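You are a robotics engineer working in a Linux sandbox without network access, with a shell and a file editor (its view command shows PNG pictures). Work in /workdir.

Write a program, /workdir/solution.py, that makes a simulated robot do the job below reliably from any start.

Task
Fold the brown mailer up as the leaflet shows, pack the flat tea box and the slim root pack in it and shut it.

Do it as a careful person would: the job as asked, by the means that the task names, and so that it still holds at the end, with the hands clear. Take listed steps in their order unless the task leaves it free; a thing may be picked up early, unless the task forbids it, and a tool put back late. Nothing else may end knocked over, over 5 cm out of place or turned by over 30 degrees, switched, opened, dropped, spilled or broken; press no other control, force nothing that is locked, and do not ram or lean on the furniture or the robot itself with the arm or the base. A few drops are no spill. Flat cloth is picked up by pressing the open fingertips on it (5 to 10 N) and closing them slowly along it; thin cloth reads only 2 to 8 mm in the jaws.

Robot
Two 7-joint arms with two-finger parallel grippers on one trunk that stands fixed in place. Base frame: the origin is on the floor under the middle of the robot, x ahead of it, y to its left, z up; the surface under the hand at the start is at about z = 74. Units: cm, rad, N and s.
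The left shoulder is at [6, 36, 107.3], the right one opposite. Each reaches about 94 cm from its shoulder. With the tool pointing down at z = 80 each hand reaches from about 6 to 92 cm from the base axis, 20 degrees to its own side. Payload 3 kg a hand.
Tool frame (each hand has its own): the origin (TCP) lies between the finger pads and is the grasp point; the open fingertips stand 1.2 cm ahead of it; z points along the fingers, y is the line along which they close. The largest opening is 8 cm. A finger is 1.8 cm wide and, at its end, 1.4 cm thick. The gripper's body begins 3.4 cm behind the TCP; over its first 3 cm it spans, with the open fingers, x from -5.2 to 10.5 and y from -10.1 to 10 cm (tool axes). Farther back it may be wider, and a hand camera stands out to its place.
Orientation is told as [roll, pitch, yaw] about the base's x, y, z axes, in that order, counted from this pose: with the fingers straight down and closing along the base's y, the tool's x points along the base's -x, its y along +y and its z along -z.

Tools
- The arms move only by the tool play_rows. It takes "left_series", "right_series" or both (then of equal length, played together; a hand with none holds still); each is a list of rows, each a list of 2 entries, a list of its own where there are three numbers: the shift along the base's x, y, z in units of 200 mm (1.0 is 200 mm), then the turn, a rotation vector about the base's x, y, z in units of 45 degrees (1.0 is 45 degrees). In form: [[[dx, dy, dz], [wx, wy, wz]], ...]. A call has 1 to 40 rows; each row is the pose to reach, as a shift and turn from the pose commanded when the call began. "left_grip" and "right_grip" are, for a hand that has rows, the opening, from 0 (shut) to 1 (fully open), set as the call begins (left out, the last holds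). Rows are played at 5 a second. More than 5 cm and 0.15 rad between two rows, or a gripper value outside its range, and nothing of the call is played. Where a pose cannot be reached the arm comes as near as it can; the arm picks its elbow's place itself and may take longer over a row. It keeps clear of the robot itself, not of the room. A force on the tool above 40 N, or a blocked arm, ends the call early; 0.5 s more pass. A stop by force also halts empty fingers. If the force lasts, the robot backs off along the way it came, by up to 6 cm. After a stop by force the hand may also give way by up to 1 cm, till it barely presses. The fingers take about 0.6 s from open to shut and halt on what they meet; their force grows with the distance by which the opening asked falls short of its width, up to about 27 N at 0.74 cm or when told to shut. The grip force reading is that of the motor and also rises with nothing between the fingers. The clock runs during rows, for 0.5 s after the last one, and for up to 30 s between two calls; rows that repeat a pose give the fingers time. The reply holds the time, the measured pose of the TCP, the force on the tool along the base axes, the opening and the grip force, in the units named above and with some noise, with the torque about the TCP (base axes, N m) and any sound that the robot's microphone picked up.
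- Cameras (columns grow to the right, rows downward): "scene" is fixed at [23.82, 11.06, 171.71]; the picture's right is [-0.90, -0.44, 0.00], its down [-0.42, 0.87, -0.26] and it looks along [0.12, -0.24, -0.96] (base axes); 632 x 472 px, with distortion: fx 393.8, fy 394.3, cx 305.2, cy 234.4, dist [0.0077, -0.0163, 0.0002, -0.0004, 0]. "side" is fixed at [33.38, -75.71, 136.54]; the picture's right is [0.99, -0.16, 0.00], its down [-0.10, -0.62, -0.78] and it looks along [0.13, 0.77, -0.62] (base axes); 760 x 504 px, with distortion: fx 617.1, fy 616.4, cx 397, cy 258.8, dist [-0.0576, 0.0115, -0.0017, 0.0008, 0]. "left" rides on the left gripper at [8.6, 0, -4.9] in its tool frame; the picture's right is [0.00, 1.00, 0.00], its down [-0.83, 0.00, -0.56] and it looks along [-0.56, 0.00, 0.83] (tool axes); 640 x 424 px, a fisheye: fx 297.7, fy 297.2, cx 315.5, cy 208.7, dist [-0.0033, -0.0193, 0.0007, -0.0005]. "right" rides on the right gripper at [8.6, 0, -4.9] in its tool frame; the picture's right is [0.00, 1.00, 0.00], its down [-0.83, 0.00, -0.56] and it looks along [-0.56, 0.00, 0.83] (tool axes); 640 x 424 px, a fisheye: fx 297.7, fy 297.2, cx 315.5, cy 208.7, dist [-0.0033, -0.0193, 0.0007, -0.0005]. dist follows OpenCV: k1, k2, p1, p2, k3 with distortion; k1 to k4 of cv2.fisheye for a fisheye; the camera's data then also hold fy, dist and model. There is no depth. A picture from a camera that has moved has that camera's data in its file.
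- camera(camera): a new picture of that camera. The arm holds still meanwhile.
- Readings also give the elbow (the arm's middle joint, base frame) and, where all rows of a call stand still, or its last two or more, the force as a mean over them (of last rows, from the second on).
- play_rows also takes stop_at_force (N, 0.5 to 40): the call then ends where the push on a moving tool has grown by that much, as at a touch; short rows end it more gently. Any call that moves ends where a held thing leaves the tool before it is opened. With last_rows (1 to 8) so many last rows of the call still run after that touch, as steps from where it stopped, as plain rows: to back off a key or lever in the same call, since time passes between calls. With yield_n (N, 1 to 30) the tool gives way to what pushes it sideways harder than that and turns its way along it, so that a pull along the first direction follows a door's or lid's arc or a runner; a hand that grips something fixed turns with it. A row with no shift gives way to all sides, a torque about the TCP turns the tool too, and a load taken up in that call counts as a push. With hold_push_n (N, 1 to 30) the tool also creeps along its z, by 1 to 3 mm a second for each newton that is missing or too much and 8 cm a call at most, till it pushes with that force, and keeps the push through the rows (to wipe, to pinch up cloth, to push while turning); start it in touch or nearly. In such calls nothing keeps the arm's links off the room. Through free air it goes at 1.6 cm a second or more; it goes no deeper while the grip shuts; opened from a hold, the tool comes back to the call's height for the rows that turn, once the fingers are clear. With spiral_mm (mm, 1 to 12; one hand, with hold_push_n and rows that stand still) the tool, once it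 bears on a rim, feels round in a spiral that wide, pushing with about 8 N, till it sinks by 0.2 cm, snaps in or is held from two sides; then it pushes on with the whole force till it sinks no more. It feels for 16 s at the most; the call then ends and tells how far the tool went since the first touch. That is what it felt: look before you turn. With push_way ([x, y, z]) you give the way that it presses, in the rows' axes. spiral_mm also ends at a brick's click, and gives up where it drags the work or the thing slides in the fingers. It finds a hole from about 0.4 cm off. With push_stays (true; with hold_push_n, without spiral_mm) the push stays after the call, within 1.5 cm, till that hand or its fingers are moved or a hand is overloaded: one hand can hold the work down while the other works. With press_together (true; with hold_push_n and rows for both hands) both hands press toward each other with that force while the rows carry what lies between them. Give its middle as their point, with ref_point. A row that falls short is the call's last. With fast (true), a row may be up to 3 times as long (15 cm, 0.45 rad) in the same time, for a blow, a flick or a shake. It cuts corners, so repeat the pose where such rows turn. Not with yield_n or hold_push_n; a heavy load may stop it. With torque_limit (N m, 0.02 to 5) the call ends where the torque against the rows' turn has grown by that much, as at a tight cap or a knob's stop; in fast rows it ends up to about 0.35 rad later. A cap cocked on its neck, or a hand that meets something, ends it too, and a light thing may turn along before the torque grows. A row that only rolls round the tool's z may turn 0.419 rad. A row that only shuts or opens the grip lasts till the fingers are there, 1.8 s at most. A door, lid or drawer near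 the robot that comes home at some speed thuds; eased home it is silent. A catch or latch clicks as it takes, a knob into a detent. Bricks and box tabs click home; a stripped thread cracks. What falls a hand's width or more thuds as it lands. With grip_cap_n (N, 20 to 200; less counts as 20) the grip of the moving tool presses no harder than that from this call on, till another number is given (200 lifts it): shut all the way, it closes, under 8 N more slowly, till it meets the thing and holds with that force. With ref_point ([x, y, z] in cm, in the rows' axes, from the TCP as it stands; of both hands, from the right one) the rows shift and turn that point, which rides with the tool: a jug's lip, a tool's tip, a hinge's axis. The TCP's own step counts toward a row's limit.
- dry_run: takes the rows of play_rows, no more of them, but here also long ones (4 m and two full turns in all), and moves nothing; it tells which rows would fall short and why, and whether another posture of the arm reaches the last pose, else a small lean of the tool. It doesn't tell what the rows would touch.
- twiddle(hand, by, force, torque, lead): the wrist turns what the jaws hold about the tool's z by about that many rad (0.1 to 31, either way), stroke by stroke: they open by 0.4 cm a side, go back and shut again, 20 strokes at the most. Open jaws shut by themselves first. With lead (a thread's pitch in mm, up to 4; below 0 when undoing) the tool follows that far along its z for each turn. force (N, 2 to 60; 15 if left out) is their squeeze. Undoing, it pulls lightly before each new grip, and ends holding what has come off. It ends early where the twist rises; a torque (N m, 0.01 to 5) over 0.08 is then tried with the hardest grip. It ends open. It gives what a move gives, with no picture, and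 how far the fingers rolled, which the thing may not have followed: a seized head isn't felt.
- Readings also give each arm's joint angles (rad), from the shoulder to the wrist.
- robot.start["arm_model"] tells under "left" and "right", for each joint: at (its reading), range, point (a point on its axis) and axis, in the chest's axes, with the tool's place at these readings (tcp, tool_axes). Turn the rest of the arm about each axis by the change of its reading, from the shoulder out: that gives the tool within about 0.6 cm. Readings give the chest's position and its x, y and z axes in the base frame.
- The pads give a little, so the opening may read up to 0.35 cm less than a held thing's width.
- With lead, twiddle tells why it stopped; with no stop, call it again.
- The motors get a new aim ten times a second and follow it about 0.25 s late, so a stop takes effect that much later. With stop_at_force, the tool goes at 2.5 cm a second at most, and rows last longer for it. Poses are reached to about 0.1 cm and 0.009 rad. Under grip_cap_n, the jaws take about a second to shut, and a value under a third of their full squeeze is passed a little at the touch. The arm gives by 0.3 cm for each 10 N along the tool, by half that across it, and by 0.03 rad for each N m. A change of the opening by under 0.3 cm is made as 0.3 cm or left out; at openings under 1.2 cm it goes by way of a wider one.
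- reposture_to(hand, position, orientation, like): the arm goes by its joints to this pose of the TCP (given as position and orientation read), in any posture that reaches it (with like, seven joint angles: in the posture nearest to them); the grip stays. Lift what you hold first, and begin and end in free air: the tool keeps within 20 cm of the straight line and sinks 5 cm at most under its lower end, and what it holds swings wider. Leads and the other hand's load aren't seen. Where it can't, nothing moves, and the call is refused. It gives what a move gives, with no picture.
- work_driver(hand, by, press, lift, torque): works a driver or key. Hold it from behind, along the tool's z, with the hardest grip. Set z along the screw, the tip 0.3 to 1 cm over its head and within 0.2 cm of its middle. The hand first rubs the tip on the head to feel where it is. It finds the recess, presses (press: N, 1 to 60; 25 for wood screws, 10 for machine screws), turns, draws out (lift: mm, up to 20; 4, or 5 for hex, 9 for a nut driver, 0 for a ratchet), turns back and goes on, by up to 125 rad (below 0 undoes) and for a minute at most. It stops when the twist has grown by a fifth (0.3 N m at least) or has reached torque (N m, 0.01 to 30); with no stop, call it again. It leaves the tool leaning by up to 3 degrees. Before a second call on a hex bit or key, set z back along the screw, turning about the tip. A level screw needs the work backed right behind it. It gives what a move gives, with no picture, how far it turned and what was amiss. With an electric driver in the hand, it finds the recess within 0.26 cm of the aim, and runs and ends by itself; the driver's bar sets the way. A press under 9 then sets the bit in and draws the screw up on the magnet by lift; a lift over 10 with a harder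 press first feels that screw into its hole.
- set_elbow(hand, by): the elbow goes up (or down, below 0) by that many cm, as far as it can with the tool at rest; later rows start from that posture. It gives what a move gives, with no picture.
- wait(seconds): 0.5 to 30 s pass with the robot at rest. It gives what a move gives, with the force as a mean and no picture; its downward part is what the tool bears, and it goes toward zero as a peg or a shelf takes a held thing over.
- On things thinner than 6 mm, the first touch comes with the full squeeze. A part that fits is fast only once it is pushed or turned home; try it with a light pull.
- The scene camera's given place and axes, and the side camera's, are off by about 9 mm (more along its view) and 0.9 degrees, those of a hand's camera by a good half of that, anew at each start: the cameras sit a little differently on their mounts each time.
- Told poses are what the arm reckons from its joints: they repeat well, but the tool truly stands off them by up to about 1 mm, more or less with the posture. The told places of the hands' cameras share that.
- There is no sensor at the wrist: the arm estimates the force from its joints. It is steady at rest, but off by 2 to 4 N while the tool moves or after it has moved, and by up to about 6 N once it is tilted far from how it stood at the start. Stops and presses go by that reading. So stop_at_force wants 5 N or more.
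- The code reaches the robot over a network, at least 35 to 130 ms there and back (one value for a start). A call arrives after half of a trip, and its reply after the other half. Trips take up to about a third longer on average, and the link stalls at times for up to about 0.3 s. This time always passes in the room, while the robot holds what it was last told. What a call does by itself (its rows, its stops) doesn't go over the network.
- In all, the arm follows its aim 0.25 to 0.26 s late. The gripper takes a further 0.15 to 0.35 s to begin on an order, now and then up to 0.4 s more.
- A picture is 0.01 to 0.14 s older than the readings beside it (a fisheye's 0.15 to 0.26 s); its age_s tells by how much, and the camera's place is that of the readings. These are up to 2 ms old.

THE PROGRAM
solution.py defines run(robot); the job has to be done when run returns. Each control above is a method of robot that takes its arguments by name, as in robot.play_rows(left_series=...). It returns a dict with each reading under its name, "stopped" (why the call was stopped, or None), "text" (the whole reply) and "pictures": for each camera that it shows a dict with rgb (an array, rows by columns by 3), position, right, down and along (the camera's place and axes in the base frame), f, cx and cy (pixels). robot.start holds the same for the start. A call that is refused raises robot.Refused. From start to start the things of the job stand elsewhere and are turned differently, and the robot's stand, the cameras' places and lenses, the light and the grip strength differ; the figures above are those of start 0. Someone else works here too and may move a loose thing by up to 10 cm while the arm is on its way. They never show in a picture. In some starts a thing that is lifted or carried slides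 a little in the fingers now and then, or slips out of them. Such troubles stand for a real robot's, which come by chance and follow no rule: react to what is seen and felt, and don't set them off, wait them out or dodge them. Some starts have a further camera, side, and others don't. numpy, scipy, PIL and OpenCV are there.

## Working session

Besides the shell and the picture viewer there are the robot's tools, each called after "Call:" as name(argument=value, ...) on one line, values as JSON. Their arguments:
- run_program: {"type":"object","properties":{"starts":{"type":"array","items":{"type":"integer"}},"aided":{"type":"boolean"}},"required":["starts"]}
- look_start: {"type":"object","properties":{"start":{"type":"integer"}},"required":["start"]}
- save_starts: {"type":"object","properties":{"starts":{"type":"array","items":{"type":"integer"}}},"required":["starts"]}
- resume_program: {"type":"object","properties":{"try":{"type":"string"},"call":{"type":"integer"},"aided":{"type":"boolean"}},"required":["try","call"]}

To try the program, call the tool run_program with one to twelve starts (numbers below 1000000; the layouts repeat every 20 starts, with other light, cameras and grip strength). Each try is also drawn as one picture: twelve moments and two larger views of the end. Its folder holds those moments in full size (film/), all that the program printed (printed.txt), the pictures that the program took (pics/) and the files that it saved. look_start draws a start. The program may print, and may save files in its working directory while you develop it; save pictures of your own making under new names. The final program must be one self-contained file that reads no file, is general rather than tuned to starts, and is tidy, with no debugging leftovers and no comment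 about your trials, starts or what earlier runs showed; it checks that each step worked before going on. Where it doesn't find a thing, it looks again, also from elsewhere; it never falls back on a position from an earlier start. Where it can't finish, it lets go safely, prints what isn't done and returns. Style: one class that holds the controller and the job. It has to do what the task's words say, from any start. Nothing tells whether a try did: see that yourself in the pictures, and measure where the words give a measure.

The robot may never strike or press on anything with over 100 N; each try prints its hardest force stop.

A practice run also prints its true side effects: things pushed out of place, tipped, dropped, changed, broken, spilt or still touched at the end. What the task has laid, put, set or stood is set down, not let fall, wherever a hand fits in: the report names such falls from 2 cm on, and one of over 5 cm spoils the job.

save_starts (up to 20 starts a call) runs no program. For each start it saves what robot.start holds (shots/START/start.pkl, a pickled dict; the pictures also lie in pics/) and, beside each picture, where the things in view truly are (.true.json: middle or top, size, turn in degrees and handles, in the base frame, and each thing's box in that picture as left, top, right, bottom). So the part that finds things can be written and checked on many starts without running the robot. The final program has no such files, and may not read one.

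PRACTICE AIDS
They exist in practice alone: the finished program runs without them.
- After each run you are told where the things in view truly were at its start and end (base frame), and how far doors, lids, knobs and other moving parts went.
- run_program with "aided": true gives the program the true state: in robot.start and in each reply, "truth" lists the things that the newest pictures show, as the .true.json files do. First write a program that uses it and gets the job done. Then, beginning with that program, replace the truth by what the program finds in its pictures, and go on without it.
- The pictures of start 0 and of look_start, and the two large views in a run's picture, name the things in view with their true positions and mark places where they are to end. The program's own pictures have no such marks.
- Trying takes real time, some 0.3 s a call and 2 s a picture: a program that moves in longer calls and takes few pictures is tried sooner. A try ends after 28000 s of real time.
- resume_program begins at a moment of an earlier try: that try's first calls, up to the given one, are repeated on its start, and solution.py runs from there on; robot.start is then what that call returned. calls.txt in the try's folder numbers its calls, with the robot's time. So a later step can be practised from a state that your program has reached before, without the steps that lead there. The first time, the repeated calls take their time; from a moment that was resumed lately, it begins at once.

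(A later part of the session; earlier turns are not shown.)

```bash
cd /workdir && cat src/c_vision.py
```

```text
    # ---------------------------------------------------------------- seeing

    def look(self, camera):
        return self.digest(camera, self.robot.camera(camera=camera)["pictures"][camera])

    def digest(self, camera, picture):
        """Adds to a picture its camera's pose and maps of where it shows card and bare table."""
        pose = shift(*picture["position"])
        pose[:3, :3] = np.array([picture["right"], picture["down"], picture["along"]]).T
        log = np.log(cv2.GaussianBlur(np.asarray(picture["rgb"], np.float32), (0, 0), 0.9) + 8)
        tint = log[..., ::2] - log[..., 1:2]
        if camera not in self.table_tint:
            counts = np.histogram2d(*tint.reshape(-1, 2).T, bins=200, range=[(-1, 1)] * 2)[0]
            counts = cv2.GaussianBlur(counts, (0, 0), 2)
            pairs = counts * np.roll(counts, np.rint(-100 * CARD_TINT).astype(int), (0, 1))
            self.table_tint[camera] = np.float32(np.unravel_index(pairs.argmax(), pairs.shape)) / 100 - 0.995
        tint -= self.table_tint[camera]
        tone = tint @ CARD_TINT / (CARD_TINT @ CARD_TINT)
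        foreign = (np.linalg.norm(tint - tone[..., None] * CARD_TINT, axis=2) > 0.11) | (tone > 1.6)
        return {**picture, "camera": camera, "pose": pose, "tint": tint,
                "card": np.where(foreign, 0, np.clip(tone, 0, 1)).astype(np.float32),
                "table": (np.linalg.norm(tint, axis=2) < 0.1).astype(np.float32)}

    def eye(self, view, state=None):
        """The true pose of a picture's camera: the told one, corrected for how it sits on its mount."""
        mount = [(state or self.state)[view["camera"], i] for i in range(6)]
        return view["pose"] @ shift(*mount[:3]) @ turn(*mount[3:])

    def project(self, view, points, state=None):
        """The pixels at which a picture shows these points."""
        x, y, z = np.moveaxis(apply(np.linalg.inv(self.eye(view, state)), points), -1, 0)
        k = view.get("dist", [0] * 5)
        if view.get("model") == "fisheye":
            radius = np.hypot(x, y) + 1e-9
            angle = np.minimum(np.arctan2(radius, z), 1.5)
            gain = angle * np.polyval([*k[3::-1], 1], angle ** 2) / radius
            u, v = x * gain, y * gain
        else:
            x, y = x / z, y / z
            r2 = x * x + y * y
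            gain = np.polyval([k[4], k[1], k[0], 1], r2)
            u = x * gain + 2 * k[2] * x * y + k[3] * (r2 + 2 * x * x)
            v = y * gain + 2 * k[3] * x * y + k[2] * (r2 + 2 * y * y)
        return np.stack([view["f"] * u + view["cx"], view.get("fy", view["f"]) * v + view["cy"]], -1)

    @staticmethod
    def sample(image, pixels):
        return cv2.remap(image, np.float32(pixels), None, cv2.INTER_LINEAR)

    def frames(self, state=None):
        """The pose of each panel; a lid that is bent down props the floor up."""
        state = state or self.state
        y, z = unit(np.cumsum([0, state["back"], state["lid"]])) @ [9.32, 5.68, 8.97]
        state = state | {"floor": np.degrees(np.arctan2(-z, y)) if z < 0 else 0.0}
        heel = shift(state["x"], state["y"], HEIGHT) @ turn(z=state["yaw"]) @ shift(y=4.8)
        frames = {None: heel @ turn(x=-state["tipped"]) @ shift(y=-4.8)}
        for name, (parent, crease, _) in PANELS.items():
            frames[name] = frames[parent] @ crease @ turn(x=state[name])
        return frames

    def rims(self, state=None):
        """For each panel, short pieces of its outline: [piece, face, end, xyz]."""
        frames = self.frames(state)
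        return [apply(frames[name], rim) for name, rim in self.rim.items()]

    @staticmethod
    def cut_up(outline):
        """An outline in short pieces, on both faces of the card."""
        corners = np.array(outline, float)
        points = np.concatenate([np.linspace(a, b, int(np.linalg.norm(b - a) / 0.6) + 1, endpoint=False)
                                 for a, b in zip(corners, np.roll(corners, -1, 0))])
        pieces = np.zeros((len(points), 2, 2, 3))
        pieces[..., :2] = np.stack([points, np.roll(points, -1, 0)], 1)[:, None]
        pieces[..., 2] = [[-0.15], [0.15]]
        return pieces

    def silhouette(self, view, state=None):
        """The part of a picture that the mailer's model covers."""
        mask = np.zeros(view["card"].shape, np.float32)
        for rim in self.rims(state):
            for face in self.project(view, rim[:, :, 0], state).swapaxes(0, 1):
                cv2.fillPoly(mask, [np.rint(face * 8).astype(np.int32, order="C")], 1, shift=3)
        return mask

    def match(self, view, reach):
        """Pairs the model's outline with the nearest borders between card and table in a picture."""
        pixels = self.project(view, np.concatenate(self.rims()))
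        along = pixels[:, 0, 1] - pixels[:, 0, 0]
        normal = along[:, ::-1] * [1, -1] / (np.linalg.norm(along, axis=1, keepdims=True) + 1e-9)
        piece, normal = np.tile(np.arange(len(normal)), 2), np.concatenate([normal, -normal])
        face = np.einsum("pfc,pc->pf", pixels.mean(2)[piece], normal).argmax(1)
        middle = pixels.mean(2)[piece, face]
        free = self.sample(self.silhouette(view), middle[:, None] + normal[:, None] * [[2], [4], [6]]).max(1) < 0.3
        piece, face, middle, normal = piece[free], face[free], middle[free], normal[free]
        steps = np.arange(-reach - 3, reach + 5)
        lines = middle[:, None] + normal[:, None] * steps[:, None]
        card, table = self.sample(view["card"], lines), self.sample(view["table"], lines)
        here, after = card[:, 3:-4], card[:, 4:-3]
        border = (here >= 0.5) & (after < 0.5) & (card[:, 1:-6] > 0.6) & (table[:, 7:] > 0.5)
        offsets = np.where(border, steps[3:-4] + (here - 0.5) / np.maximum(here - after, 1e-6), np.inf)
        offset = offsets[np.arange(len(offsets)), np.abs(offsets).argmin(1)]
        found = np.isfinite(offset)
        return piece[found], face[found], normal[found], ((middle * normal).sum(1) + offset)[found]

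    def fit(self, views, doubts, reaches=(14, 9, 5, 3, 3)):
        """Fits the doubted entries of the state to the pictures."""
        names, spread = list(doubts), np.array(list(doubts.values()), float)
        prior = np.array([self.state[name] for name in names])

        def errors(state):
            points = np.concatenate(self.rims(state)).mean(2)
            return np.concatenate([(self.project(view, points[piece, face], state) * normal).sum(1) - target
                                   for view, (piece, face, normal, target) in zip(views, matches)])

        for reach in reaches:
            matches = [self.match(view, reach) for view in views]
            values, error = np.array([self.state[name] for name in names]), errors(self.state)
            slope = np.stack([errors({**self.state, name: value + 0.01}) - error
                              for name, value in zip(names, values)], 1) / 0.01
            step = np.zeros(len(names))
            for _ in range(5):
                weighted = slope.T / (1 + ((error + slope @ step) / (reach / 3)) ** 2) ** 2 / 4
                step = -np.linalg.solve(weighted @ slope + np.diag(spread ** -2),
                                        weighted @ error + (values - prior) / spread ** 2)
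            self.state.update(zip(names, values + step))

    def ground(self, view, layer, height=0.0):
        """A layer of a picture as a map of the table."""
        return self.sample(view[layer], self.project(view, GRID + [0, 0, height]))

    def search(self, view):
        """Puts the mailer's model where it covers the most card and the least table."""
        evidence = np.float32(self.ground(view, "card") > 0.6) - self.ground(view, "table")
        evidence = cv2.resize(evidence, None, fx=0.5, fy=0.5, interpolation=cv2.INTER_AREA)
        evidence = cv2.copyMakeBorder(evidence, 70, 70, 70, 70, cv2.BORDER_CONSTANT)
        eye, best = self.eye(view)[:3, 3], []
        for yaw in self.state["yaw"] + np.arange(-180, 180, 4):
            shadow = np.zeros((141, 141), np.float32)
            for rim in self.rims({**self.state, "yaw": yaw}):
                rays = rim[:, 0, 0] - eye
                spots = (eye + rays * (HEIGHT - eye[2]) / rays[:, 2:])[:, :2] - [self.state["x"], self.state["y"]]
                cv2.fillPoly(shadow, [np.rint(spots / (2 * CELL) + 70).astype(np.int32, order="C")], 1)
            _, score, _, (column, row) = cv2.minMaxLoc(cv2.matchTemplate(evidence, shadow, cv2.TM_CCORR))
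            best.append((score - shadow.sum() / 4, *GRID[2 * row, 2 * column, :2], yaw))
        self.state.update(zip(("x", "y", "yaw"), max(best)[1:]))

    def find_edge(self, bare):
        """The frame of the table's near edge on a map of bare table: x along it, y onto the table."""
        bare = cv2.morphologyEx(np.uint8(bare), cv2.MORPH_OPEN, np.ones((5, 5), np.uint8))
        rows = np.flatnonzero(bare.any(1))
        points = GRID[rows, bare[rows].argmax(1), :2] - [CELL / 2, 0]
        lines = [np.polyfit(points[[a, b], 1], points[[a, b], 0], 1)
                 for a in range(0, len(points), 12) for b in range(a + 60, len(points), 12)]
        near = max((np.abs(np.polyval(line, points[:, 1]) - points[:, 0]) < 0.4 for line in lines), key=np.sum)
        slope, x = np.polyfit(points[near, 1], points[near, 0], 1)
        return shift(x, 0, HEIGHT) @ turn(z=-90 - np.degrees(np.arctan(slope)))

    def cover(self, views):
        """How much card and how much bare table the pictures show under the mailer's model."""
        return np.sum([[(self.silhouette(view) * (view[layer] > 0.6)).sum() for layer in ("card", "table")]
                       for view in views], 0)

    def in_sight(self, views, miss=0.08):
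        """Whether the pictures show the mailer where its model is."""
        card, table = self.cover(views)
        return table < miss * (card - 500)

    def measure(self, views, folds):
        """Measures the mailer's place and shape, whether or not it has been moved, tipped or given these folds."""
        doubts = PLACE | dict.fromkeys(["front", "back", "lid", "tuck", *folds], 10)
        before, fits = self.state | {"tipped": 0.0}, []
        for lost_in in (None, *views):
            for shape, tipped in product((folds, {}), ({}, {"tipped": 38}) if lost_in else [{}]):
                self.state = before | shape | tipped
                if lost_in:
                    self.search(lost_in)
                self.fit(views, doubts | dict.fromkeys(tipped, 5))
                fits.append((self.cover(views) @ [1, -1], self.state))
            self.state = max(fits, key=lambda fit: fit[0])[1]
            if not lost_in and self.in_sight(views, 0.025):
                break
        self.note(f"measured {len(fits)} {np.divide(*self.cover(views)[::-1]):.3f} " + " ".join(f"{self.state[fold]:.0f}" for fold in [*doubts, "tipped"][3:]))
        if not self.in_sight(views):
            self.state = before
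            raise RuntimeError("the mailer is not to be seen")

    def look_around(self):
        """Pictures of the table, each from somewhere else."""
        self.park(*SIDES)
        yield from map(self.look, CAMERAS)
        for hand, sign in SIDES.items():
            for y, yaw in ((56, 80), (24, 80), (30, -30)):
                self.settle(hand, shift(50, -y * sign, HEIGHT + 30) @ turn(z=yaw * sign) @ DOWN, step=4)
                view = self.look(hand)
                self.park(hand)
                yield view

    def overview(self, folds=None):
        """With both hands out of the way, measures the mailer and the room round it."""
        self.park(*SIDES)
        views = [self.look(camera) for camera in CAMERAS]
        try:
            self.measure(views, folds or {})
        except RuntimeError:
            views = list(self.look_around())
            self.measure(views, folds or {})
        self.map_room(views)

    def map_room(self, views):
        """Maps how far each spot on the table is from anything other than the mailer."""
        overhead = {**views[0], "table": cv2.dilate(self.silhouette(views[0]), np.ones((9, 9)))}
        clear = np.max([self.ground(view, "table") for view in (overhead, *views)], 0) > 0.5
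        clear |= apply(np.linalg.inv(self.bench), GRID)[..., 1] < 1
        clear = cv2.morphologyEx(np.uint8(clear), cv2.MORPH_CLOSE, np.ones((5, 5)))
        outside, inside = (cv2.distanceTransform(area, cv2.DIST_L2, 3) for area in (clear, 1 - clear))
        self.room = CELL * (outside - inside)

    def clearest(self, way, sideways, inward, margin=4.0, extra=()):
        """Shifts a way of the mailer along and onto the table, within these bounds, to keep clear of things."""
        points = np.concatenate(self.rims())[::2, 0, 0]
        points = np.array([*apply(np.linalg.inv(self.box), points[points[:, 2] < HEIGHT + 2.5]), *extra])

        def cost(offset):
            spots = np.array([apply(box, points) for box in way(shift(*offset))])
            room = self.sample(self.room, (spots - GRID[0, 0])[..., :2] / CELL)
            cramped = 0.02 * offset @ offset + 2 * min(0, offset[0]) ** 2
            crowding = np.maximum(0, margin - room) ** 3
            return (crowding.sum(1) + 10 * crowding.max(1)).mean() + cramped

        offsets = (self.bench[:3, :2] @ [x, y] for x in range(-sideways, sideways + 1) for y in inward)
        return way(shift(*min(offsets, key=cost)))

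    def best_spot(self, view, name, near):
        """Score, place and yaw of the free-lying patch in a picture that is most like a thing in size.

        It has to lie near the given pose, or else be orange, the root pack with a white label across its middle.
        """
        view["clear"] = np.maximum(view["table"], cv2.dilate(self.silhouette(view), np.ones((5, 5))))
        covered = 1 - np.maximum(*(self.ground(view, "clear", height) for height in (0, THICK)))
        covered[apply(np.linalg.inv(self.bench), GRID)[..., 1] < 0.5] = 0.25
        orange = self.ground(view, "tint", THICK) @ [1, -1]
        cells = np.dstack(np.meshgrid(*[np.arange(-32, 33) * CELL] * 2))
        found = []
        for yaw in range(0, 180, 3):
            offsets = np.abs(cells @ turn(z=yaw)[:2, :2])
            outside = (offsets - np.array(GOODS[name]) / 2).max(2)
            body, ring = np.clip(0.8 - outside / CELL, 0, 1), np.clip(2 - np.abs(outside - 0.7) / CELL, 0, 1)
            scores = cv2.filter2D(covered, -1, body / body.sum() - ring / ring.sum())
            if near is None:
                middle, flanks = (cv2.filter2D(orange, -1, part / part.sum())
                                  for part in (body * (np.abs(offsets[..., 0] - x) < 1) for x in (0, 3)))
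                scores *= (flanks > 0.25) & ((middle < 0.56 * flanks) == (name == "root pack"))
            else:
                scores *= np.linalg.norm(GRID - near[:3, 3], axis=2) < 5
            found.append((scores.max(), *GRID.reshape(-1, 3)[scores.argmax(), :2], yaw))
        return max(found)

    def find_good(self, view, name, near=None):
        """The pose of a thing's top, if a picture shows it lying free."""
        spots = {kind: self.best_spot(view, kind, near) for kind in (GOODS if near is None else [name])}
        score, x, y, yaw = spots[name]
        self.note(f"{name} {score:.2f} {x} {y} {yaw}")
        mistaken = any(other[0] > score and np.hypot(other[1] - x, other[2] - y) < 3 for other in spots.values())
        sure = score > (0.74 if near is None else 0.65) and not mistaken
        return shift(x, y, HEIGHT + THICK) @ turn(z=yaw) if sure else None

    def patch(self, view, name, pose, margin=0.0):
        """The colours that a picture shows on a thing's top in this pose, at five pixels to the cm."""
        half = np.rint(5 * (np.array(GOODS[name]) / 2 - [0.6, 0.3] + margin))
        cells = np.dstack(np.meshgrid(*[np.arange(-side, side + 1) / 5 for side in half], 0))
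        return cv2.GaussianBlur(self.sample(view["tint"], self.project(view, apply(pose, cells))), (0, 0), 1)

    def track(self, views, name, poses, reach=2):
        """The pose within reach of one of these in which the pictures show a thing's known top, if any."""
        found, redness = [], self.faces[name][..., 0]  # which glare changes least
        for pose in poses:
            scores = [cv2.matchTemplate(self.patch(view, name, pose, reach)[..., 0], redness, cv2.TM_CCOEFF_NORMED)
                      for view in views]
            _, score, _, spot = cv2.minMaxLoc(np.mean(scores, 0))
            found.append((score, pose @ shift(*np.array(spot) / 5 - reach)))
        score, pose = max(found, key=lambda match: match[0])
        self.note(f"track {score:.2f} {(np.linalg.inv(poses[0] if len(poses) < 2 else self.box) @ pose)[:3, 3]}")
        return pose if score > 0.55 else None
```

```bash
cd /workdir && cat src/d_job.py
```

```text
    # ---------------------------------------------------------------- the flat blank

    def survey(self):
        """Finds the blank, sets the cameras right on it and finds the table's edge."""
        for view in self.look_around():
            self.search(view)
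            self.fit([view], PLACE)
            if self.in_sight([view]):
                break
        else:
            raise RuntimeError("the mailer is not to be seen")
        views = [self.look(camera) for camera in CAMERAS]
        middle = shift(*apply(self.box, [0, 4, 0])) @ turn(z=-90)
        for hand in SIDES:
            for point, camera, lean in (((2, -2, 13), 25, 0), ((3, 0, 25), -10, -15), ((12, -3, 25), -90, 0)):
                self.settle(hand, self.at(hand, point, camera, lean=lean, frame=middle))
                views.append(self.look(hand))
            self.park(hand)
        card, table = self.cover(views[:1])
        if self.cover([self.look("scene")])[1] > table + card / 100 + 50:
            raise RuntimeError("it has been moved")
        self.fit(views, PLACE | {(camera, i): 0.8 for camera in CAMERAS for i in range(6)}, (20, 14, 9, 5, 3, 3))
        self.bench = self.find_edge(np.max([self.ground(view, "table") for view in views[3:]], 0) > 0.5)
        self.map_room(views)

    def stage(self, sideways=0, deepest=21.5, yaw=0, leeway=16):
        """A free place in easy reach for the mailer and a hand behind its lid, no deeper on the table than this."""
        depth = np.clip(46 - self.bench[0, 3], 8.5, deepest)
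        place = self.bench @ shift(sideways, depth) @ turn(z=yaw)
        inward = [y for y in range(-6, 3) if min(depth, 10) <= depth + y <= deepest]
        behind = [(x, 19.3, 0) for x in (-6, 0, 6)]
        return self.clearest(lambda offset: [offset @ place], leeway, inward, margin=2, extra=behind)[0]

    def way(self, goal, pull=0.0):
        """Places for the mailer, first pulled this much nearer, to the goal by way of a spot with room to turn it."""
        start = shift(*-pull * self.bench[:3, 1]) @ self.box
        change = np.linalg.inv(start) @ goal
        yaws = np.linspace(0, np.degrees(np.arctan2(change[1, 0], change[0, 0])), 10)
        turning = [shift(*(goal - self.box)[:3, 3] / 2) @ start @ turn(z=yaw) for yaw in yaws]
        return self.clearest(lambda offset: [*np.linspace(start, offset @ turning[0], 4), *offset @ turning[1:-1],
                                             *np.linspace(offset @ turning[-1], goal, 4)], 16, np.arange(-2, pull + 5))

    def notch(self, hand, box, play):
        """Where the shut fingers stand on the table in the notch between a back ear and a wing."""
        level = self.at(hand, (0, 0, 0), -90, frame=self.bench)
        box = box @ np.diag([SIDES[hand], 1, 1, 1])
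        normals, offsets = np.array([[0.517, 0.856], [0.774, -0.633]]), np.array([13.5, -0.18])
        reach = np.abs(normals @ box[:3, :2].T @ level[:3, :2]) @ [0.9, 1.4 + AJAR / 2]
        level[:3, 3] = apply(box, [*np.linalg.solve(normals, offsets + reach + play), TIP + 0.09])
        return level

    def slide(self, goal):
        """Cages the blank between the fingers of both hands and slides it to a new place."""
        entry = {hand: self.notch(hand, self.box, 0.7) for hand in SIDES}
        self.move({hand: [shift(z=up) @ entry[hand] for up in (12, 1.2)] for hand in SIDES}, dict.fromkeys(SIDES, AJAR))
        views = [self.look(hand) for hand in SIDES]
        self.note(f"cage {np.divide(*self.cover(views)[::-1]):.3f}")
        if not self.in_sight(views):
            raise RuntimeError("it has been moved")
        self.move({hand: [entry[hand]] for hand in SIDES}, step=0.3, rest=0.2)
        way = self.way(goal)
        self.move({hand: [self.notch(hand, box, 0.25) for box in way] for hand in SIDES}, step=0.8)
        self.move({hand: [shift(z=24) @ self.aim[hand]] for hand in SIDES})
        self.box = goal

    def bring_to_edge(self):
        """Slides the blank till the rim of its front wall stands out over the table's edge."""
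        for _ in range(4):
            place = np.linalg.inv(self.bench) @ self.box
            if np.abs(apply(place, [[-5, 0, 0], [5, 0, 0]])[:, 1] - 8.5).max() < 0.85:
                return
            self.slide(self.stage(place[0, 3], 8.5))
            self.overview()
        raise RuntimeError("the blank does not come to the table's edge")

    def fold_front(self):
        """Holds the floor down and wedges the overhanging front wall up and well past upright."""
        self.bring_to_edge()
        self.near, self.far = ("right", "left") if apply(self.box, [0, -18, 0])[1] < 0 else ("left", "right")
        hand = self.far

        def finger(place, ahead):
            return self.at(hand, (-4.6, place[0] - 4.66, place[1]), 90, ahead, tool=(0.9, 0, TIP))

        def wedge(angle, ahead, under=1.8, gap=0.0):
            return finger((5.68 + gap) * unit(180 - angle) + under * unit(ahead - 90), ahead)

        def arc(angle):
            return finger(4.3 * unit(180 - angle) + [0, 0.15], np.interp(angle, [60, 120], [31, 35]))

        upright = self.at(hand, (-3, -13, 11), 60, 20)
        self.settle(hand, upright, shift(z=6) @ wedge(0, 22, gap=0.5), grip=0)
        self.press_down(self.near, self.at(self.near, (-0.5, 1.4, 1.8), -90, -34))
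        for ahead in (28, 25, 22, 20):
            trial = self.series(hand, [wedge(0, ahead, -1, 0.7), wedge(0, ahead, gap=0.7)])
            if not self.robot.dry_run(**{f"{hand}_series": trial}).get(f"{hand} hand would fall short"):
                break
        self.go(hand, wedge(0, ahead, -2, 0.4))
        self.go(hand, wedge(0, ahead, gap=0.4), wedge(0, ahead), step=0.6)
        self.go(hand, *[wedge(angle, np.interp(angle, [20, 60], [ahead, 31])) for angle in range(4, 57, 4)])
        self.note("wedged", hand)
        self.go(hand, *[arc(angle) for angle in range(64, 143, 6)], rest=4)
        self.note(f"front {ahead}", hand)
        self.go(hand, *[arc(angle) for angle in range(130, 59, -10)], shift(z=4) @ arc(60), upright)
        self.back_off(self.near, 10)
        self.park(self.near)

    def wall_grip(self, hand, angle, lean=20, height=3.9, frame=None):
        """The pinch on the front wall by which the mailer is held."""
        y, z = height * unit(180 - angle)
        return self.at(hand, (4.5, y - 4.66, z + 0.15), 0, 90 - angle, lean, frame=frame)

    def take_hold(self, hand, grip, opening=2.6):
        """Slips the fingers over the card's rim to this pose and pinches it."""
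        self.approach(hand, grip @ shift(z=-6), grip=opening)
        self.go(hand, grip, step=1.5)
        self.pinch(hand)

    def hold_front(self, hand, opening=1.7):
        """Takes the front wall by its rim, leaning well out of the other hand's way."""
        self.take_hold(hand, self.wall_grip(hand, 89, 35, 4.7), opening)

    def set_level(self):
        """Eases a mailer that has tipped back onto its lid down again, with open fingers astride the front wall."""
        y, z = 5 * unit(180 - self.state["front"])
        frames = {angle: self.frames(self.state | {"tipped": angle})[None]
                  for angle in np.linspace(self.state["tipped"], 0, 8)}
        path = [self.at(self.far, (3, y - 4.66, z), 0, 0.4 * angle, frame=frame) for angle, frame in frames.items()]
        self.approach(self.far, path[0] @ shift(z=-5), grip=3.5)
        self.go(self.far, *path, step=0.6, rest=0.4)
        self.back_off(self.far, 6, step=1)

    def chain(self, tilt, lift, front, back, lid, tuck):
        """The pinches on front wall and tuck flap for a tilted and lifted floor and these folds."""
        root = np.array([-4.66, 0.15 + lift])
        headings = np.cumsum([tilt, back, lid, tuck])
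        start, end = root + 3 * unit(180 - front + tilt), root + unit(headings) @ [9.32, 5.68, 8.97, 3]
        return {self.far: self.at(self.far, (2.5, *start), 0, 90 - front + tilt),
                self.near: self.at(self.near, (1.5, *end), 0, headings[-1] - 90)}

    def bend(self, hands, shapes, rest=0.4):
        """Takes the pinched blank through these shapes of the chain."""
        poses = [self.chain(*shape) for a, b in zip(shapes, shapes[1:])
                 for shape in np.linspace(a, b, int(np.abs(np.subtract(a, b)).max() / 6) + 2)[1:]]
        self.move({hand: [pose[hand] for pose in poses] for hand in hands}, rest=rest)
        self.check_pinch(*hands)

    def crease_lid(self):
        """Lifts the blank by its front wall, hands its tuck flap to the other hand and creases flap and lid.

        The flap is first bent the wrong way, so that the blank buckles at the lid and not at the back wall.
        """
        sign = SIDES[self.near]
        across = self.stage(-8 * sign, 20, -84 * sign - np.degrees(np.arcsin(self.bench[0, 0])))
        standing, offered = (0, 0, self.state["front"], 0, 0, 0), (15.5, 16, 50.5, 0, 0, 0)
        creased, laid = (35, 8, 88, -7, -95, 128), (0, 0.1, 78, 10, -16, 92)
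        self.take_hold(self.far, self.chain(*standing)[self.far], 4)
        self.bend([self.far], [standing, (0, 14, 75, 0, 0, 0)], 0)
        self.box = across
        try:
            self.go(self.far, self.chain(5, 14, 70, 0, 0, 0)[self.far], self.chain(18, 16, 53, 0, 0, 0)[self.far])
            grip = self.chain(*offered)[self.near]
            self.settle(self.near, grip @ shift(z=-7))
            self.note("offer", "scene", self.near)
            self.go(self.near, grip, step=1.5)
            self.pinch(self.near)
            self.bend(SIDES, [offered, (25, 16, 55, 0, 0, -18), (45, 12, 85, -2, -20, -20), (70, 8, 112, -4, -45, -22),
                              (68, 8, 108, -5, -62, 10), (50, 8, 95, -7, -77, 62), creased], 4)
            self.note("creased", "scene")
            self.state.update(lid=-28, tuck=65)
            self.bend(SIDES, [creased, (10, 3, 75, 0, -30, 100), laid])
        except RuntimeError:
            bearer = self.far if self.width(self.far) > 0.1 else self.near
            self.withdraw(OTHER[bearer])
            self.go(bearer, self.chain(*laid)[bearer], step=1)
            raise
        self.let_go(self.far, 3, 6)
        self.park(self.far)
        return laid

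    def fold_back(self):
        """Holds the floor down and drives the back wall up by the creased lid and its flap."""
        if self.state["tuck"] < 45:
            shape = self.crease_lid()
        else:
            tilt = np.degrees(np.arcsin(self.frames()["floor"][2, 1]))
            back, lid = self.state["back"], self.state["lid"]
            shape = tilt, 0, 70, back, lid, 82 - tilt - back - lid
            self.take_hold(self.near, self.chain(*shape)[self.near], 8)
        self.press_down(self.far, self.at(self.far, (0, -1.3, 1.8), -90, 22))
        rising = [(0, 0, 70, *folds) for folds in ((20, -32, 85), (50, -65, 80), (90, -90, 65), (120, -105, 55))
                  if folds[0] > shape[3]]
        driven, tucked = (0, 0, 70, 143, -113, 45), (0, 0, 70, 90, -125, 105)
        self.bend([self.near], [shape, *rising, driven], 4)
        self.note("driven", "scene")
        self.bend([self.near], [driven, tucked], 3)
        self.bend([self.near], [tucked, (0, 0, 70, 80, -70, 70)])
        self.let_go(self.near, 4, 8)
        self.rise(self.far, 10)

    def turn_square(self):
        """Takes the mailer by its front wall and turns it, lid away, to where both hands can work."""
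        way = self.way(self.stage(leeway=12), pull=3)
        self.take_hold(self.far, self.wall_grip(self.far, 85), 3)
        self.go(self.far, *[self.wall_grip(self.far, 88, frame=box) for box in way], step=1, rest=0.4)
        self.check_pinch(self.far)
        self.box = way[-1]
        self.state["front"] = 88
        self.measure([self.look("scene"), self.look(self.near)], {})

    # ---------------------------------------------------------------- the side walls

    def fold_ear(self, hand, end):
        """Sweeps the front (-1) or back (1) ear round to well past square with the shut fingers."""
        def finger(angle, out=0.0, wide=0.0):
            radius = np.interp(angle, [0, 45, 90, 140], [3.2, 2.7, 2.8, 3.3])
            x, y = radius * unit(-angle) + (0.15 + 1.4 * abs(unit(angle)[0])) * unit(90 - angle)
            place = 7.48 + x + out, end * (y + wide + (4.71 if end < 0 else 5.06)), np.interp(angle, [0, 45], [2, 2.7])
            ahead = np.interp(angle, [0, 30, 60, 100], [10, 22, 20, 3] if end > 0 else [-10, -4, 0, 0])
            lean = np.interp(angle, [35, 60, 90, 120], [28, 22, 12, 5]) if end > 0 else 7
            return self.at(hand, place, 0, ahead, lean, tool=(-0.9, 0, TIP))

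        self.go(hand, shift(z=9) @ finger(0, 3, 1.6), grip=0)
        sweep = map(finger, (0, 15, 30, 45, *range(60, 151, 10)))
        self.go(hand, finger(0, 3, 1.6), finger(0, 0, 1.6), *sweep, step=2, rest=3)
        self.note("ear", hand)
        self.go(hand, *map(finger, (120, 105, 90, 70)), finger(70, 3), rest=0.4)
        self.note("rest", hand)
        self.state[f"{hand} {'front' if end < 0 else 'back'} ear"] = 82

    def scoop(self, hand, x, z, lean, opening, frame=None):
        """The pose with the tip of the outer finger at this place beside the side wall."""
        return self.at(hand, (x, 0, z), -90, lean=lean, tool=(0, -opening / 2, TIP), frame=frame)

    def crease_wall(self, hand, pivot):
        """Tips the mailer so that the side wall's end leaves the table, pinches it and swings the wall up."""
        holder, box = OTHER[hand], self.box
        hold = np.linalg.inv(box) @ self.aim[holder]
        hinge, tipped = shift(-SIDES[hand] * pivot), -SIDES[hand] * 440 / (20 + pivot)

        def scoop(x, z, lean=50):
            return self.scoop(hand, x, z, lean, 5, np.eye(4))

        def pinched(*folds):
            x, z = unit(np.cumsum(folds)) @ [5.69, 0.69, 3.9]
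            return self.at(hand, (7.84 + x, 0, 0.15 + z), -90, lean=90 - sum(folds), frame=np.eye(4))

        def both(stages, grip=None, sink=0.0, **options):
            frames = [box @ hinge @ turn(y=share * tipped) @ np.linalg.inv(hinge) for _, share in stages]
            self.move({hand: [frame @ pose for frame, (pose, _) in zip(frames, stages)],
                       holder: [frame @ shift(z=-sink) @ hold for frame in frames]}, grip and {hand: grip}, **options)

        self.go(hand, shift(z=8) @ self.aim[hand], box @ scoop(23, 9, 38), grip=5)
        both([(scoop(23, 5, 42), 0.5), (scoop(22, -1.5), 1)])
        self.note("tipped", hand)
        both([(scoop(18.3, -1.3), 1), (scoop(16.9, 0.9), 0.9), (scoop(16.2, 2.5), 0.75)], step=1, rest=0.2)
        both([(pinched(5, 22, 13), 0.75)], 0.9, step=0.5, rest=0.6)
        self.pinch(hand)
        self.check_pinch(holder)
        both([(pinched(12, 28, 15), 0)], step=1, rest=0.2)
        self.note("hem", hand)
        both([(pinched(*folds), 0) for folds in ((22, 24, 12), (35, 18, 10), (50, 12, 8), (70, 5, 5), (91, -3, 0))],
             sink=0.3, step=0.7, rest=4)
        self.note("up", hand)
        both([(pinched(70, 5, 3), 0), (pinched(50, 10, 5), 0)], rest=0.2)
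< truncated lines 267-329 >
... [self.aim[holder]]}, {hand: opening}, step=0.3, rest=0.6)
            self.note(f"{opening} {z} {self.width(hand)} {self.pose(hand)[2, 3]}", hand)

        def close():
            bear(0, 2)
            if self.width(hand) > 1.2:
                bear(0, 2, lean=12)  # lifts the inner layer, whose tab drags on the floor
            bear(0.8, 2)

        self.clicked = False
        bear(2.2, 1.9)
        bear(1.5, 1.9)
        bear(1.5, 2, 8.2)
        for tries in range(3):
            close()
            if tries == 1:
                self.square_up(holder)
            bear(0.8, 0.75)
            if self.clicked:
                break
        bear(2, 1.6, 8.3)
        bear(2, 0.7, 8.3)
        self.withdraw(holder)
        self.let_go(hand, 4, 8)

    def flatten_top(self, hand):
        """Presses a locked wall's top level with the palm."""
        self.approach(hand, self.scoop(hand, 9, 2.2, 0, 3), grip=3)
        self.go(hand, self.scoop(hand, 9, 0.7, 0, 3), step=0.3, rest=0.6)
        self.note("flat", hand)
        self.back_off(hand, 8)

    def lock_side(self, hand):
        """Folds a side's ears in and its wall over them, while the other hand holds the mailer."""
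        holder, raised = OTHER[hand], self.state[f"{hand} outer"]
        sagging = hand == self.near and raised < 75
        if sagging:
            self.turn_square()
        else:
            self.hold_front(holder, 2.2)
        if raised < 25:
            for end in (-1, 1):
                self.fold_ear(hand, end)
            self.crease_wall(hand, 20 if sagging else 8)
        if sagging:
            self.stand_back_wall(hand)
        self.roll_wall(hand)
        self.latch_wall(hand)
        self.park(hand)
        if raised < 75 and not self.clicked:
            raise RuntimeError("the tab did not click home")
        if hand == self.far:
            self.flatten_top(holder)

    # ---------------------------------------------------------------- packing and shutting

    def locate(self, name):
        """The pose of a thing's top, if it lies free on the table."""
        for view in self.look_around():
            if (place := self.find_good(view, name)) is not None:
                return place
        return None

    def look_inside(self, name):
        """The pose of a thing's top, if it is in the mailer."""
        self.park(*SIDES)
        views = []
        for hand in SIDES:
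            self.approach(hand, self.at(hand, (-1, 0, 16), 0, nod=-20))
            views.append(self.look(hand))
            self.park(hand)
        self.measure([*views, self.look("scene")], {})
        return self.track(views, name, [self.box @ shift(x, 0, z) @ turn(z=end + yaw) for x in (-4, 0, 4)
                                        for z in (2, 3.7, 5.5, 7.5) for end in (0, 180) for yaw in range(-20, 21, 10)])

    def hand_for(self, place):
        """The hand on whose side of the mailer a place lies."""
        return "right" if (np.linalg.inv(self.box) @ place)[0, 3] > 0 else "left"

    def shove_to(self, goal):
        """Slides the erected mailer to a new place by its front wall."""
        hand = self.hand_for(goal)
        self.hold_front(hand)
        self.go(hand, self.wall_grip(hand, 89, 35, 4.7, goal), step=0.5, rest=0.4)
        self.let_go(hand, 2.2)
        self.box = goal
        self.overview()

    def make_room(self, place):
        """Slides the mailer well off from a place on the table."""
        self.room = np.minimum(self.room, np.linalg.norm(GRID - place[:3, 3], axis=2) - 15).astype(np.float32)
        self.shove_to(self.stage())

    def centre(self):
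        """Brings the mailer back to where both hands reach it well, if it has strayed from there."""
        goal = self.stage(leeway=10)
        change = np.linalg.inv(self.box) @ goal
        if (np.abs(change[:2, 3]) > [6, 3]).any() or change[0, 0] < 0.97:
            self.shove_to(goal)

    @staticmethod
    def grasp(hand, place):
        """The grasp across a thing; close to the shoulder the hand has to lean away from it."""
        yaw = np.degrees(np.arctan2(place[1, 0], place[0, 0]))
        level = shift(*place[:2, 3], HEIGHT + 2.05) @ turn(z=85 * SIDES[hand] + wrap(yaw - 85 * SIDES[hand], 180))
        grasps = []
        for roll, nod in product((-7, -4, 0, 4, 7), range(-18, 19, 3)):
            pose = shift(z=abs(nod) / 80) @ level @ turn(roll, nod) @ DOWN
            cramped = max(0, 31.5 - np.linalg.norm(apply(pose, [0, 0, -21])[:2] - [6, -36 * SIDES[hand]]))
            grasps.append((30 * cramped + 2 * abs(roll) + abs(nod), pose))
        return min(grasps, key=lambda grasp: grasp[0])[1]

    def hinders(self, place):
        """Whether the mailer is in the way of a gripper that takes a thing from here."""
        grasp = self.grasp(self.hand_for(place), place)
        points = apply(np.linalg.inv(grasp), np.concatenate(self.rims())[:, 0, 0])
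        return (np.abs(points - [2.6, 0, -10]) < [8.2, 10.5, 7.5]).all(1).any()

    def grip_gently(self, hand, name, grasp):
        """Comes down to a grasp and shuts the fingers softly; True if they hold the thing."""
        self.go(hand, grasp, step=0.3, stop_at_force=10)
        self.go(hand, grip=0, rest=1.6, grip_cap_n=20)
        return abs(self.width(hand) - GOODS[name][1]) < 0.6

    def pick_up(self, hand, name, place):
        """Looks at a thing from close by and grips it across its middle; gives its pose."""
        self.settle(hand, shift(z=10) @ self.grasp(hand, place))
        view = self.look(hand)
        if (seen := self.find_good(view, name, place)) is None or np.abs(seen - place)[:3, 3].max() > 3:
            raise RuntimeError("it has been moved")
        place = seen
        face = self.faces[name] = self.patch(view, name, place)
        grasp = self.grasp(hand, place)
        self.settle(hand, shift(z=10) @ grasp, shift(z=2.2) @ grasp, step=1.5)
        view = self.look(hand)
        if (seen := self.track([view], name, [place])) is None or np.abs(seen - place).max() > 1.5:
            raise RuntimeError("it has been moved")
        closer = self.patch(view, name, place)
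        self.faces[name] = np.where(closer[..., 1:] < face[..., 1:] - 0.3, closer, face)  # glare is bluer than print
        if not self.grip_gently(hand, name, grasp):
            raise RuntimeError("it is not between the fingers")
        return place

    def carry_in(self, name, place, level):
        """Sets a thing down in the mailer, allowing for how far it has slid in the fingers."""
        hand = self.hand_for(place)
        place = self.pick_up(hand, name, place)
        views = [self.look(camera) for camera in CAMERAS]
        if not self.in_sight(views, 0.025):
            self.measure(views, {})
        grasp = self.aim[hand]
        top = np.linalg.inv(grasp) @ place
        goal = self.at(hand, (0, 0.1, grasp[2, 3] - HEIGHT + 1.85 + 0.25 * level), 0)
        beside = self.at(hand, (15, 0, 11.5), 0)
        self.go(hand, shift(z=8) @ grasp, beside, shift(z=7.5) @ goal, rest=0.4, laden=True)
        if (seen := self.track([self.look(hand)], name, [self.pose(hand) @ top])) is not None:
            slid = (np.linalg.inv(self.pose(hand) @ top) @ seen)[0, 3]
            if abs(slid) > 1.1:
                goal = goal @ top @ shift(-slid) @ np.linalg.inv(top)
        self.go(hand, shift(z=6.5) @ goal, goal, step=0.5, rest=0.2, laden=True)
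        self.note(f"low {self.width(hand)}", hand)
        self.release_inside(hand)

    def release_inside(self, hand):
        """Lets go of a thing and narrows the fingers above it, so that they don't stick between the walls."""
        self.go(hand, grip=self.width(hand) + 0.6, rest=1)
        self.rise(hand, 1.4, step=0.5)
        self.go(hand, grip=3.2, rest=1)
        self.note(f"narrow {self.width(hand)}", hand)
        self.go(hand, grip=self.width(hand) + 0.6, rest=0.6)
        self.rise(hand, 7, step=1)

    def lift_out(self, hand, name, y):
        """Takes a thing that leans on a side wall and lays it on the table again; False if none leans there."""
        def fingers(x, z):
            return self.at(hand, (x, y, z), 0)

        self.approach(hand, fingers(7.4, 11))
        if not self.grip_gently(hand, name, fingers(7.4, 7.4)):
            return False
        self.go(hand, fingers(7.4, 17), fingers(24, 17), fingers(24, 11), step=1.5)
        self.go(hand, fingers(24, 2.1), step=0.3, stop_at_force=10)
        self.note("laid", hand)
        self.let_go(hand, 8)
        return True

    def pack(self, name, level):
        """Lays a thing into the mailer, on this many others, and sees that it lies there."""
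        if (place := self.locate(name)) is not None:
            if self.hinders(place):
                self.make_room(place)
            self.carry_in(name, place, level)
        if name not in self.faces or (place := self.look_inside(name)) is None:
            self.make_room(self.box @ shift(y=9))  # the open lid may hide it
            raise RuntimeError("it is not to be seen")
        x, y = (np.linalg.inv(self.box) @ place)[:2, 3]
        if abs(x) > 1.2 and self.lift_out(self.hand_for(place), name, y):
            raise RuntimeError("it was caught on a wall")

    def fold_wing(self, hand):
        """Pinches a wing, rolls it up while bowing the lid down, and pushes it well past square."""
        def lid(slope):
            return self.box @ shift(0, 4.7, 5.83) @ turn(x=slope)

        def pinched(angle, slope, nod=0, offset=(0, 0)):
            x, z = 3.7 * unit(angle) + offset
            return self.at(hand, (6.7 + x, 5.2, z), -90, lean=90 - angle, nod=nod, frame=lid(slope))

        def pushed(angle, lean, opening=4, slope=-39, nod=20):
            x, z = 3 * unit(angle) + 0.15 * unit(angle - 90)
            tip = 0.9, -opening / 2, TIP
            return self.at(hand, (6.7 + x, 5, z), -90, lean=lean, nod=nod, tool=tip, frame=lid(slope))

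        self.hold_front(OTHER[hand])
        self.settle(hand, pinched(55, 6, 0, (7, 8)), grip=5)
        self.go(hand, pinched(50, 6, 0, (6, -1.8)), pinched(45, 6, 0, (0.5, -1.8)), step=2)
        self.go(hand, pinched(45, 3), grip=0, rest=1.2, grip_cap_n=200)
        self.check_pinch(hand)
        self.go(hand, pinched(60, 0, 5), pinched(80, 0, 10), pinched(95, -10, 15), pinched(105, -25, 20),
                pinched(108, -38, 20), step=1, rest=0.2)
        self.go(hand, pushed(108, -18, 2), grip=2, rest=0.6)
        self.go(hand, pushed(110, 0), grip=4, rest=0.4)
        self.go(hand, pushed(120, 15), pushed(135, 20), pushed(148, 20), step=0.3, rest=4)
        self.note("wing", hand)
        self.go(hand, pushed(130, 20), pushed(130, 20, 4, -20, 10), pushed(120, 20, 4, 0, 0), pushed(100, 20, 4, 12, 0),
                pushed(70, 20, 4, 10, 0), step=1, rest=0.2)
        self.back_off(hand, 6)
        self.note("rest", hand)
        self.let_go(OTHER[hand])
        self.park(hand)

    def hold_corner(self, hand):
        """Holds the mailer down by the front end of a side wall, which lid, wing and flap all pass."""
        def finger(x, z):
            return self.at(hand, (x, -5.05, z), 0, lean=52, tool=(0.9, 0, TIP))

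        self.approach(hand, finger(8.5, 8), finger(7.62, 6.6), grip=AJAR)
        self.go(hand, finger(7.62, 6), finger(7.5, 5.25), step=0.15, rest=0.4)
        self.note("corner", hand, OTHER[hand])
        if self.force(hand) < 7:
            raise RuntimeError("there is nothing to hold down")

    def leave_corner(self, hand):
        self.go(hand, shift(z=0.8) @ self.aim[hand] @ shift(z=-0.15), step=0.3)
        self.back_off(hand, 5, step=1)

    def raise_lid(self):
        """Lifts the lid by its end and pushes it well past upright."""
        self.near, self.far = sorted(SIDES, key=lambda side: SIDES[side] * self.state["y"])
        hand = self.near
        lifter = partial(self.behind_lid, hand)
        self.hold_corner(self.far)
        self.approach(hand, lifter(5, 3.3), grip=0)
        self.go(hand, *map(lifter, (*range(5, 111, 15), 120, 128, 135)), step=1, rest=4)
        self.note("flip", hand, "scene")
        self.go(hand, lifter(120), lifter(105), lifter(95), lifter(95) @ shift(z=-6), step=1)
        self.note("rest", hand, "scene")
        self.leave_corner(self.far)
        self.park(hand)

    def straddle(self, hand, slope, tuck, on_lid, on_tuck, behind=0.0):
        """Pose and opening that put one finger on the lid and one on its flap, this far from their crease."""
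        corner = np.array([4.68 + behind, 5.83]) + 8.97 * unit(180 - slope)
        rear = corner + on_lid * unit(-slope) + 0.15 * unit(90 - slope)
        front = corner + on_tuck * unit(180 - slope + tuck) + 0.15 * unit(90 - slope + tuck)
        ahead = np.degrees(np.arctan2(*(rear - front)[::-1]))
        pose = self.at(hand, (1, *(rear + front) / 2), 0, ahead, 10, tool=(0.9, 0, TIP))
        return pose, np.linalg.norm(rear - front)

    def curl(self, hand, *stages, behind=0.0):
        """Takes lid and flap through these angles between the open fingers."""
        for slope, tuck, *contacts in stages:
            pose, opening = self.straddle(hand, slope, tuck, *contacts, behind)
            self.go(hand, pose, grip=opening, step=0.4, rest=0.4)
            self.state.update(lid=90 - slope, tuck=tuck)
            self.note(f"{slope}", hand)

    def tuck_in(self, hand):
        """Curls the flap and lowers the lid, till the hand's camera shows the flap behind the front wall."""
        pose, opening = self.straddle(hand, 66, 72, 2.3, 3)
        self.approach(hand, self.straddle(hand, 66, 72, 2.3, 3, 1.8)[0] @ shift(z=-4), grip=opening + 1)
        self.go(hand, pose, step=1, rest=0.2)
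        self.curl(hand, (56, 80, 2.4, 3))
        for behind in (0.2, 0.5, 0.8):
            self.curl(hand, (50, 95, 2.6, 2.9))
            self.measure([self.look(hand)], {})
            self.curl(hand, (46, 106, 2.8, 2.8), (42, 115, 3.1, 2.7), (33, 117, 3.6, 2.6), behind=behind)
            self.curl(hand, (24, 112, 3.9, 2.3), (15, 104, 3.9, 1.3))
            self.measure([self.look(hand)], {"tuck": 75})
            if self.state["tuck"] > 83:
                return
            self.curl(hand, (24, 75, 3.4, 2.6), (33, 72, 3, 3.2), (44, 80, 2.6, 3.2))

    def press_lid(self, hand):
        """Presses the lid home near its front edge."""
        def finger(z):
            return self.at(hand, (1, -2.5, z), 0, lean=10, tool=(0.9, 0, TIP))

        self.go(hand, finger(8), grip=0, rest=0.6)
        self.go(hand, finger(5.4), step=0.2, rest=1)
        self.note("pressed", hand)
        self.go(hand, finger(8), step=0.3)

    def shut(self):
        """Tucks the flap in and brings the lid down."""
        self.hold_corner(self.far)
        self.tuck_in(self.near)
        self.leave_corner(self.far)
        self.curl(self.near, (7, 96, 4.2, 0.2), (-1.5, 88, 4.2, -0.7))
        self.rise(self.near, 2, step=0.3)
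        self.press_lid(self.near)
        self.park(self.near)
```

```bash
cd /workdir && cat src/e_top.py
```

```text
    # ---------------------------------------------------------------- the job

    def steps(self):
        """Each step's name, its action, the folds it leaves and their tolerance."""
        yield "find the mailer", self.survey, {}, 0
        yield "stand the front wall up", self.fold_front, {"front": 80}, 15
        yield "fold the back wall and the tuck flap", self.fold_back, {"back": 75, "lid": -72, "tuck": 70}, 20
        for side in (self.near, self.far):
            folds = {f"{side} {panel}": 90 for panel in ("front ear", "back ear", "outer", "top", "inner")}
            yield f"lock the {side} wall", partial(self.lock_side, side), folds | {"front": 88, "back": 88}, 25
        for level, name in enumerate(GOODS):
            yield f"pack the {name}", partial(self.pack, name, level), {}, 0
        yield "bring the mailer within reach", self.centre, {}, 0
        for side in SIDES:
            yield f"fold the {side} wing", partial(self.fold_wing, side), {f"{side} wing": 94}, 12
        yield "raise the lid", self.raise_lid, {"lid": 12}, 20
        yield "shut the lid", self.shut, {"lid": 90, "tuck": 90}, 10

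    def attempt(self, name, action):
        """Whether an action ran without trouble."""
        try:
            action()
        except (RuntimeError, self.robot.Refused) as trouble:
            print(f"{name}: {trouble}")
            self.note("trouble", "scene")
            return False
        return True

    def withdraw(self, hand):
        """Lets go of whatever the hand holds and backs away from it."""
        self.aim[hand] = self.pose(hand)
        if self.aim[hand][2, 3] < HEIGHT + 25:
            if self.width(hand) > 0.1:
                self.go(hand, grip=max(self.width(hand) + 0.6, 2.4), rest=0.8)
            self.back_off(hand, 8, step=1)

    def review(self, folds):
        """Sees what a step has left, and sets the mailer level if it has tipped."""
        for _ in range(3):
            self.overview(folds)
            if self.state["tipped"] < 15:
                return
            self.set_level()
        raise RuntimeError("the mailer has tipped over")

    def see_through(self, name, action, folds, tolerance):
        """Does a step, again if need be, till the pictures show its folds."""
        for _ in range(5):
            done = self.attempt(name, action)
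            if not done:
                for hand in SIDES:
                    self.attempt("let go", partial(self.withdraw, hand))
            if self.bench is not None and not self.attempt(name, partial(self.review, folds)):
                return False
            if done and all(abs(self.state[fold] - angle) < tolerance for fold, angle in folds.items()):
                return True
        return False

    def run(self):
        steps = self.steps()
        for step in steps:
            if not self.see_through(*step):
                print("Not done:", ", ".join(name for name, *_ in (step, *steps)))
                return
        print("The mailer is folded, packed and shut.")


def run(robot):
    MailerPacker(robot).run()
```

```bash
cd /workdir && sed -n 262,332p src/d_job.py
```

```text
        self.note("hem", hand)
        both([(pinched(*folds), 0) for folds in ((22, 24, 12), (35, 18, 10), (50, 12, 8), (70, 5, 5), (91, -3, 0))],
             sink=0.3, step=0.7, rest=4)
        self.note("up", hand)
        both([(pinched(70, 5, 3), 0), (pinched(50, 10, 5), 0)], rest=0.2)
        self.let_go(hand, 4, 4.5)
        self.note("rest", hand, "scene")

    def stand_back_wall(self, hand):
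        """Draws the sagging back wall upright by its ear; the other hand then bears on both long walls."""
        holder = OTHER[hand]

        def finger(*place):
            return self.at(hand, place, 0, lean=5, tool=(0, 0, TIP))

        def span(y, z, ahead):
            return self.at(holder, (5.8, y, z), 0, ahead, 33, tool=(0.9, 0, TIP))

        self.go(hand, finger(13, 2, 14), finger(7.8, 4.2, 12), finger(7.8, 4.2, 6.3), grip=0)
        drag = (7.8, 4.2, 5.6), (7.4, 2.8, 5.5), (7.4, 1.7, 5.38), (7.4, 2.15, 5.43)
        self.go(hand, *[finger(*place) for place in drag], step=0.3)
        self.note("drag", hand, "scene")
        self.go(holder, self.wall_grip(holder, 83))
        self.let_go(holder, 2, 4)
        self.settle(holder, span(-0.7, 7, 5), grip=8)
        self.go(holder, span(-0.7, 5.8, 5), span(0.13, 5.8, 5), span(0.13, 5.15, 1.2), step=0.2, rest=0.4)
        self.go(hand, finger(7.4, 2.4, 7), finger(7.4, 2.6, 12))
        self.note("span", hand, "scene")
        self.measure([self.look(hand)], {"back": 86, "lid": -80, f"{hand} outer": 48, f"{hand} inner": 10})
        if self.state["back"] < 80:
            raise RuntimeError("the back wall does not stay up")

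    def roll_wall(self, hand):
        """Rolls the side wall over the ears with the open fingers and comes down astride it."""
        self.settle(hand, self.scoop(hand, 23, 12, 25, 5), self.scoop(hand, 24, 3.2, 30, 5), grip=5)
        sweep = (19.5, 3.2, 33), (14.8, 3.6, 38), (12.3, 3.95, 38), (10.3, 3.95, 38), (9.05, 3.2, 38)
        self.go(hand, *[self.scoop(hand, *place, 5) for place in sweep], step=1, rest=0.2)
        self.note("over", hand)
        if self.force(hand) > 18:
            raise RuntimeError("the wall does not roll")
        descent = (8.25, 3.8, 38), (8.1, 3.2, 16), (8.1, 2.2, 6)
        self.go(hand, *[self.scoop(hand, *place, 4) for place in descent], grip=4, step=0.5, rest=0.2)
        self.note("down", hand)

    def behind_lid(self, hand, slope, out=0.0, x=-1.0):
        """The pose of shut fingers that push the open lid: by its end while it lies low, else on its back."""
        by_end = slope < 60
        y, z = (9.15 + out) * unit(slope) if by_end else 7 * unit(slope) + 0.15 * unit(slope - 90)
        ahead = np.interp(slope, [70, 115], [-25, 0])
        return self.at(hand, (x, 4.7 + y, 5.83 + z), -90, ahead, 2 * (x + 1), tool=(0.9, 0, TIP - 2 * by_end))

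    def square_up(self, hand):
        """Sets the front wall upright and props the back wall by the lid, while the other hand has the side wall."""
        self.withdraw(hand)
        self.hold_front(hand, 3)
        self.let_go(hand, 2.2)
        self.park(hand)
        self.approach(hand, self.behind_lid(hand, 5, 3.3, 5), grip=0)
        self.go(hand, self.behind_lid(hand, 5, -0.1, 5), step=0.3, rest=0.4)
        self.note("square", hand, "scene")

    def latch_wall(self, hand):
        """Draws the rolled wall's layers together and pushes its tab home with the palm."""
        holder = OTHER[hand]

        def bear(opening, z, x=8.0, lean=0):
            pose = self.scoop(hand, x, z, lean, max(opening, 1))
            self.move({hand: [pose], holder: [self.aim[holder]]}, {hand: opening}, step=0.3, rest=0.6)
            self.note(f"{opening} {z} {self.width(hand)} {self.pose(hand)[2, 3]}", hand)

        def close():
```

```bash
cd /workdir && sed -i 's/(7.4, 1.7, 5.38), (7.4, 2.15, 5.43)/(7.4, 1.7, 5.38), (7.4, 2.25, 5.45)/; s/TIP + 0.09\])/TIP + 0.11])/' src/d_job.py && ./mk.py && awk 'length>120' solution.py; grep -n "note" solution.py; wc -l solution.py; python3 -m pyflakes solution.py 2>&1 | head; rm -rf src_091; cp -r src src_091
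```

```text
1220 solution.py
python3.13: No module named pyflakes
```

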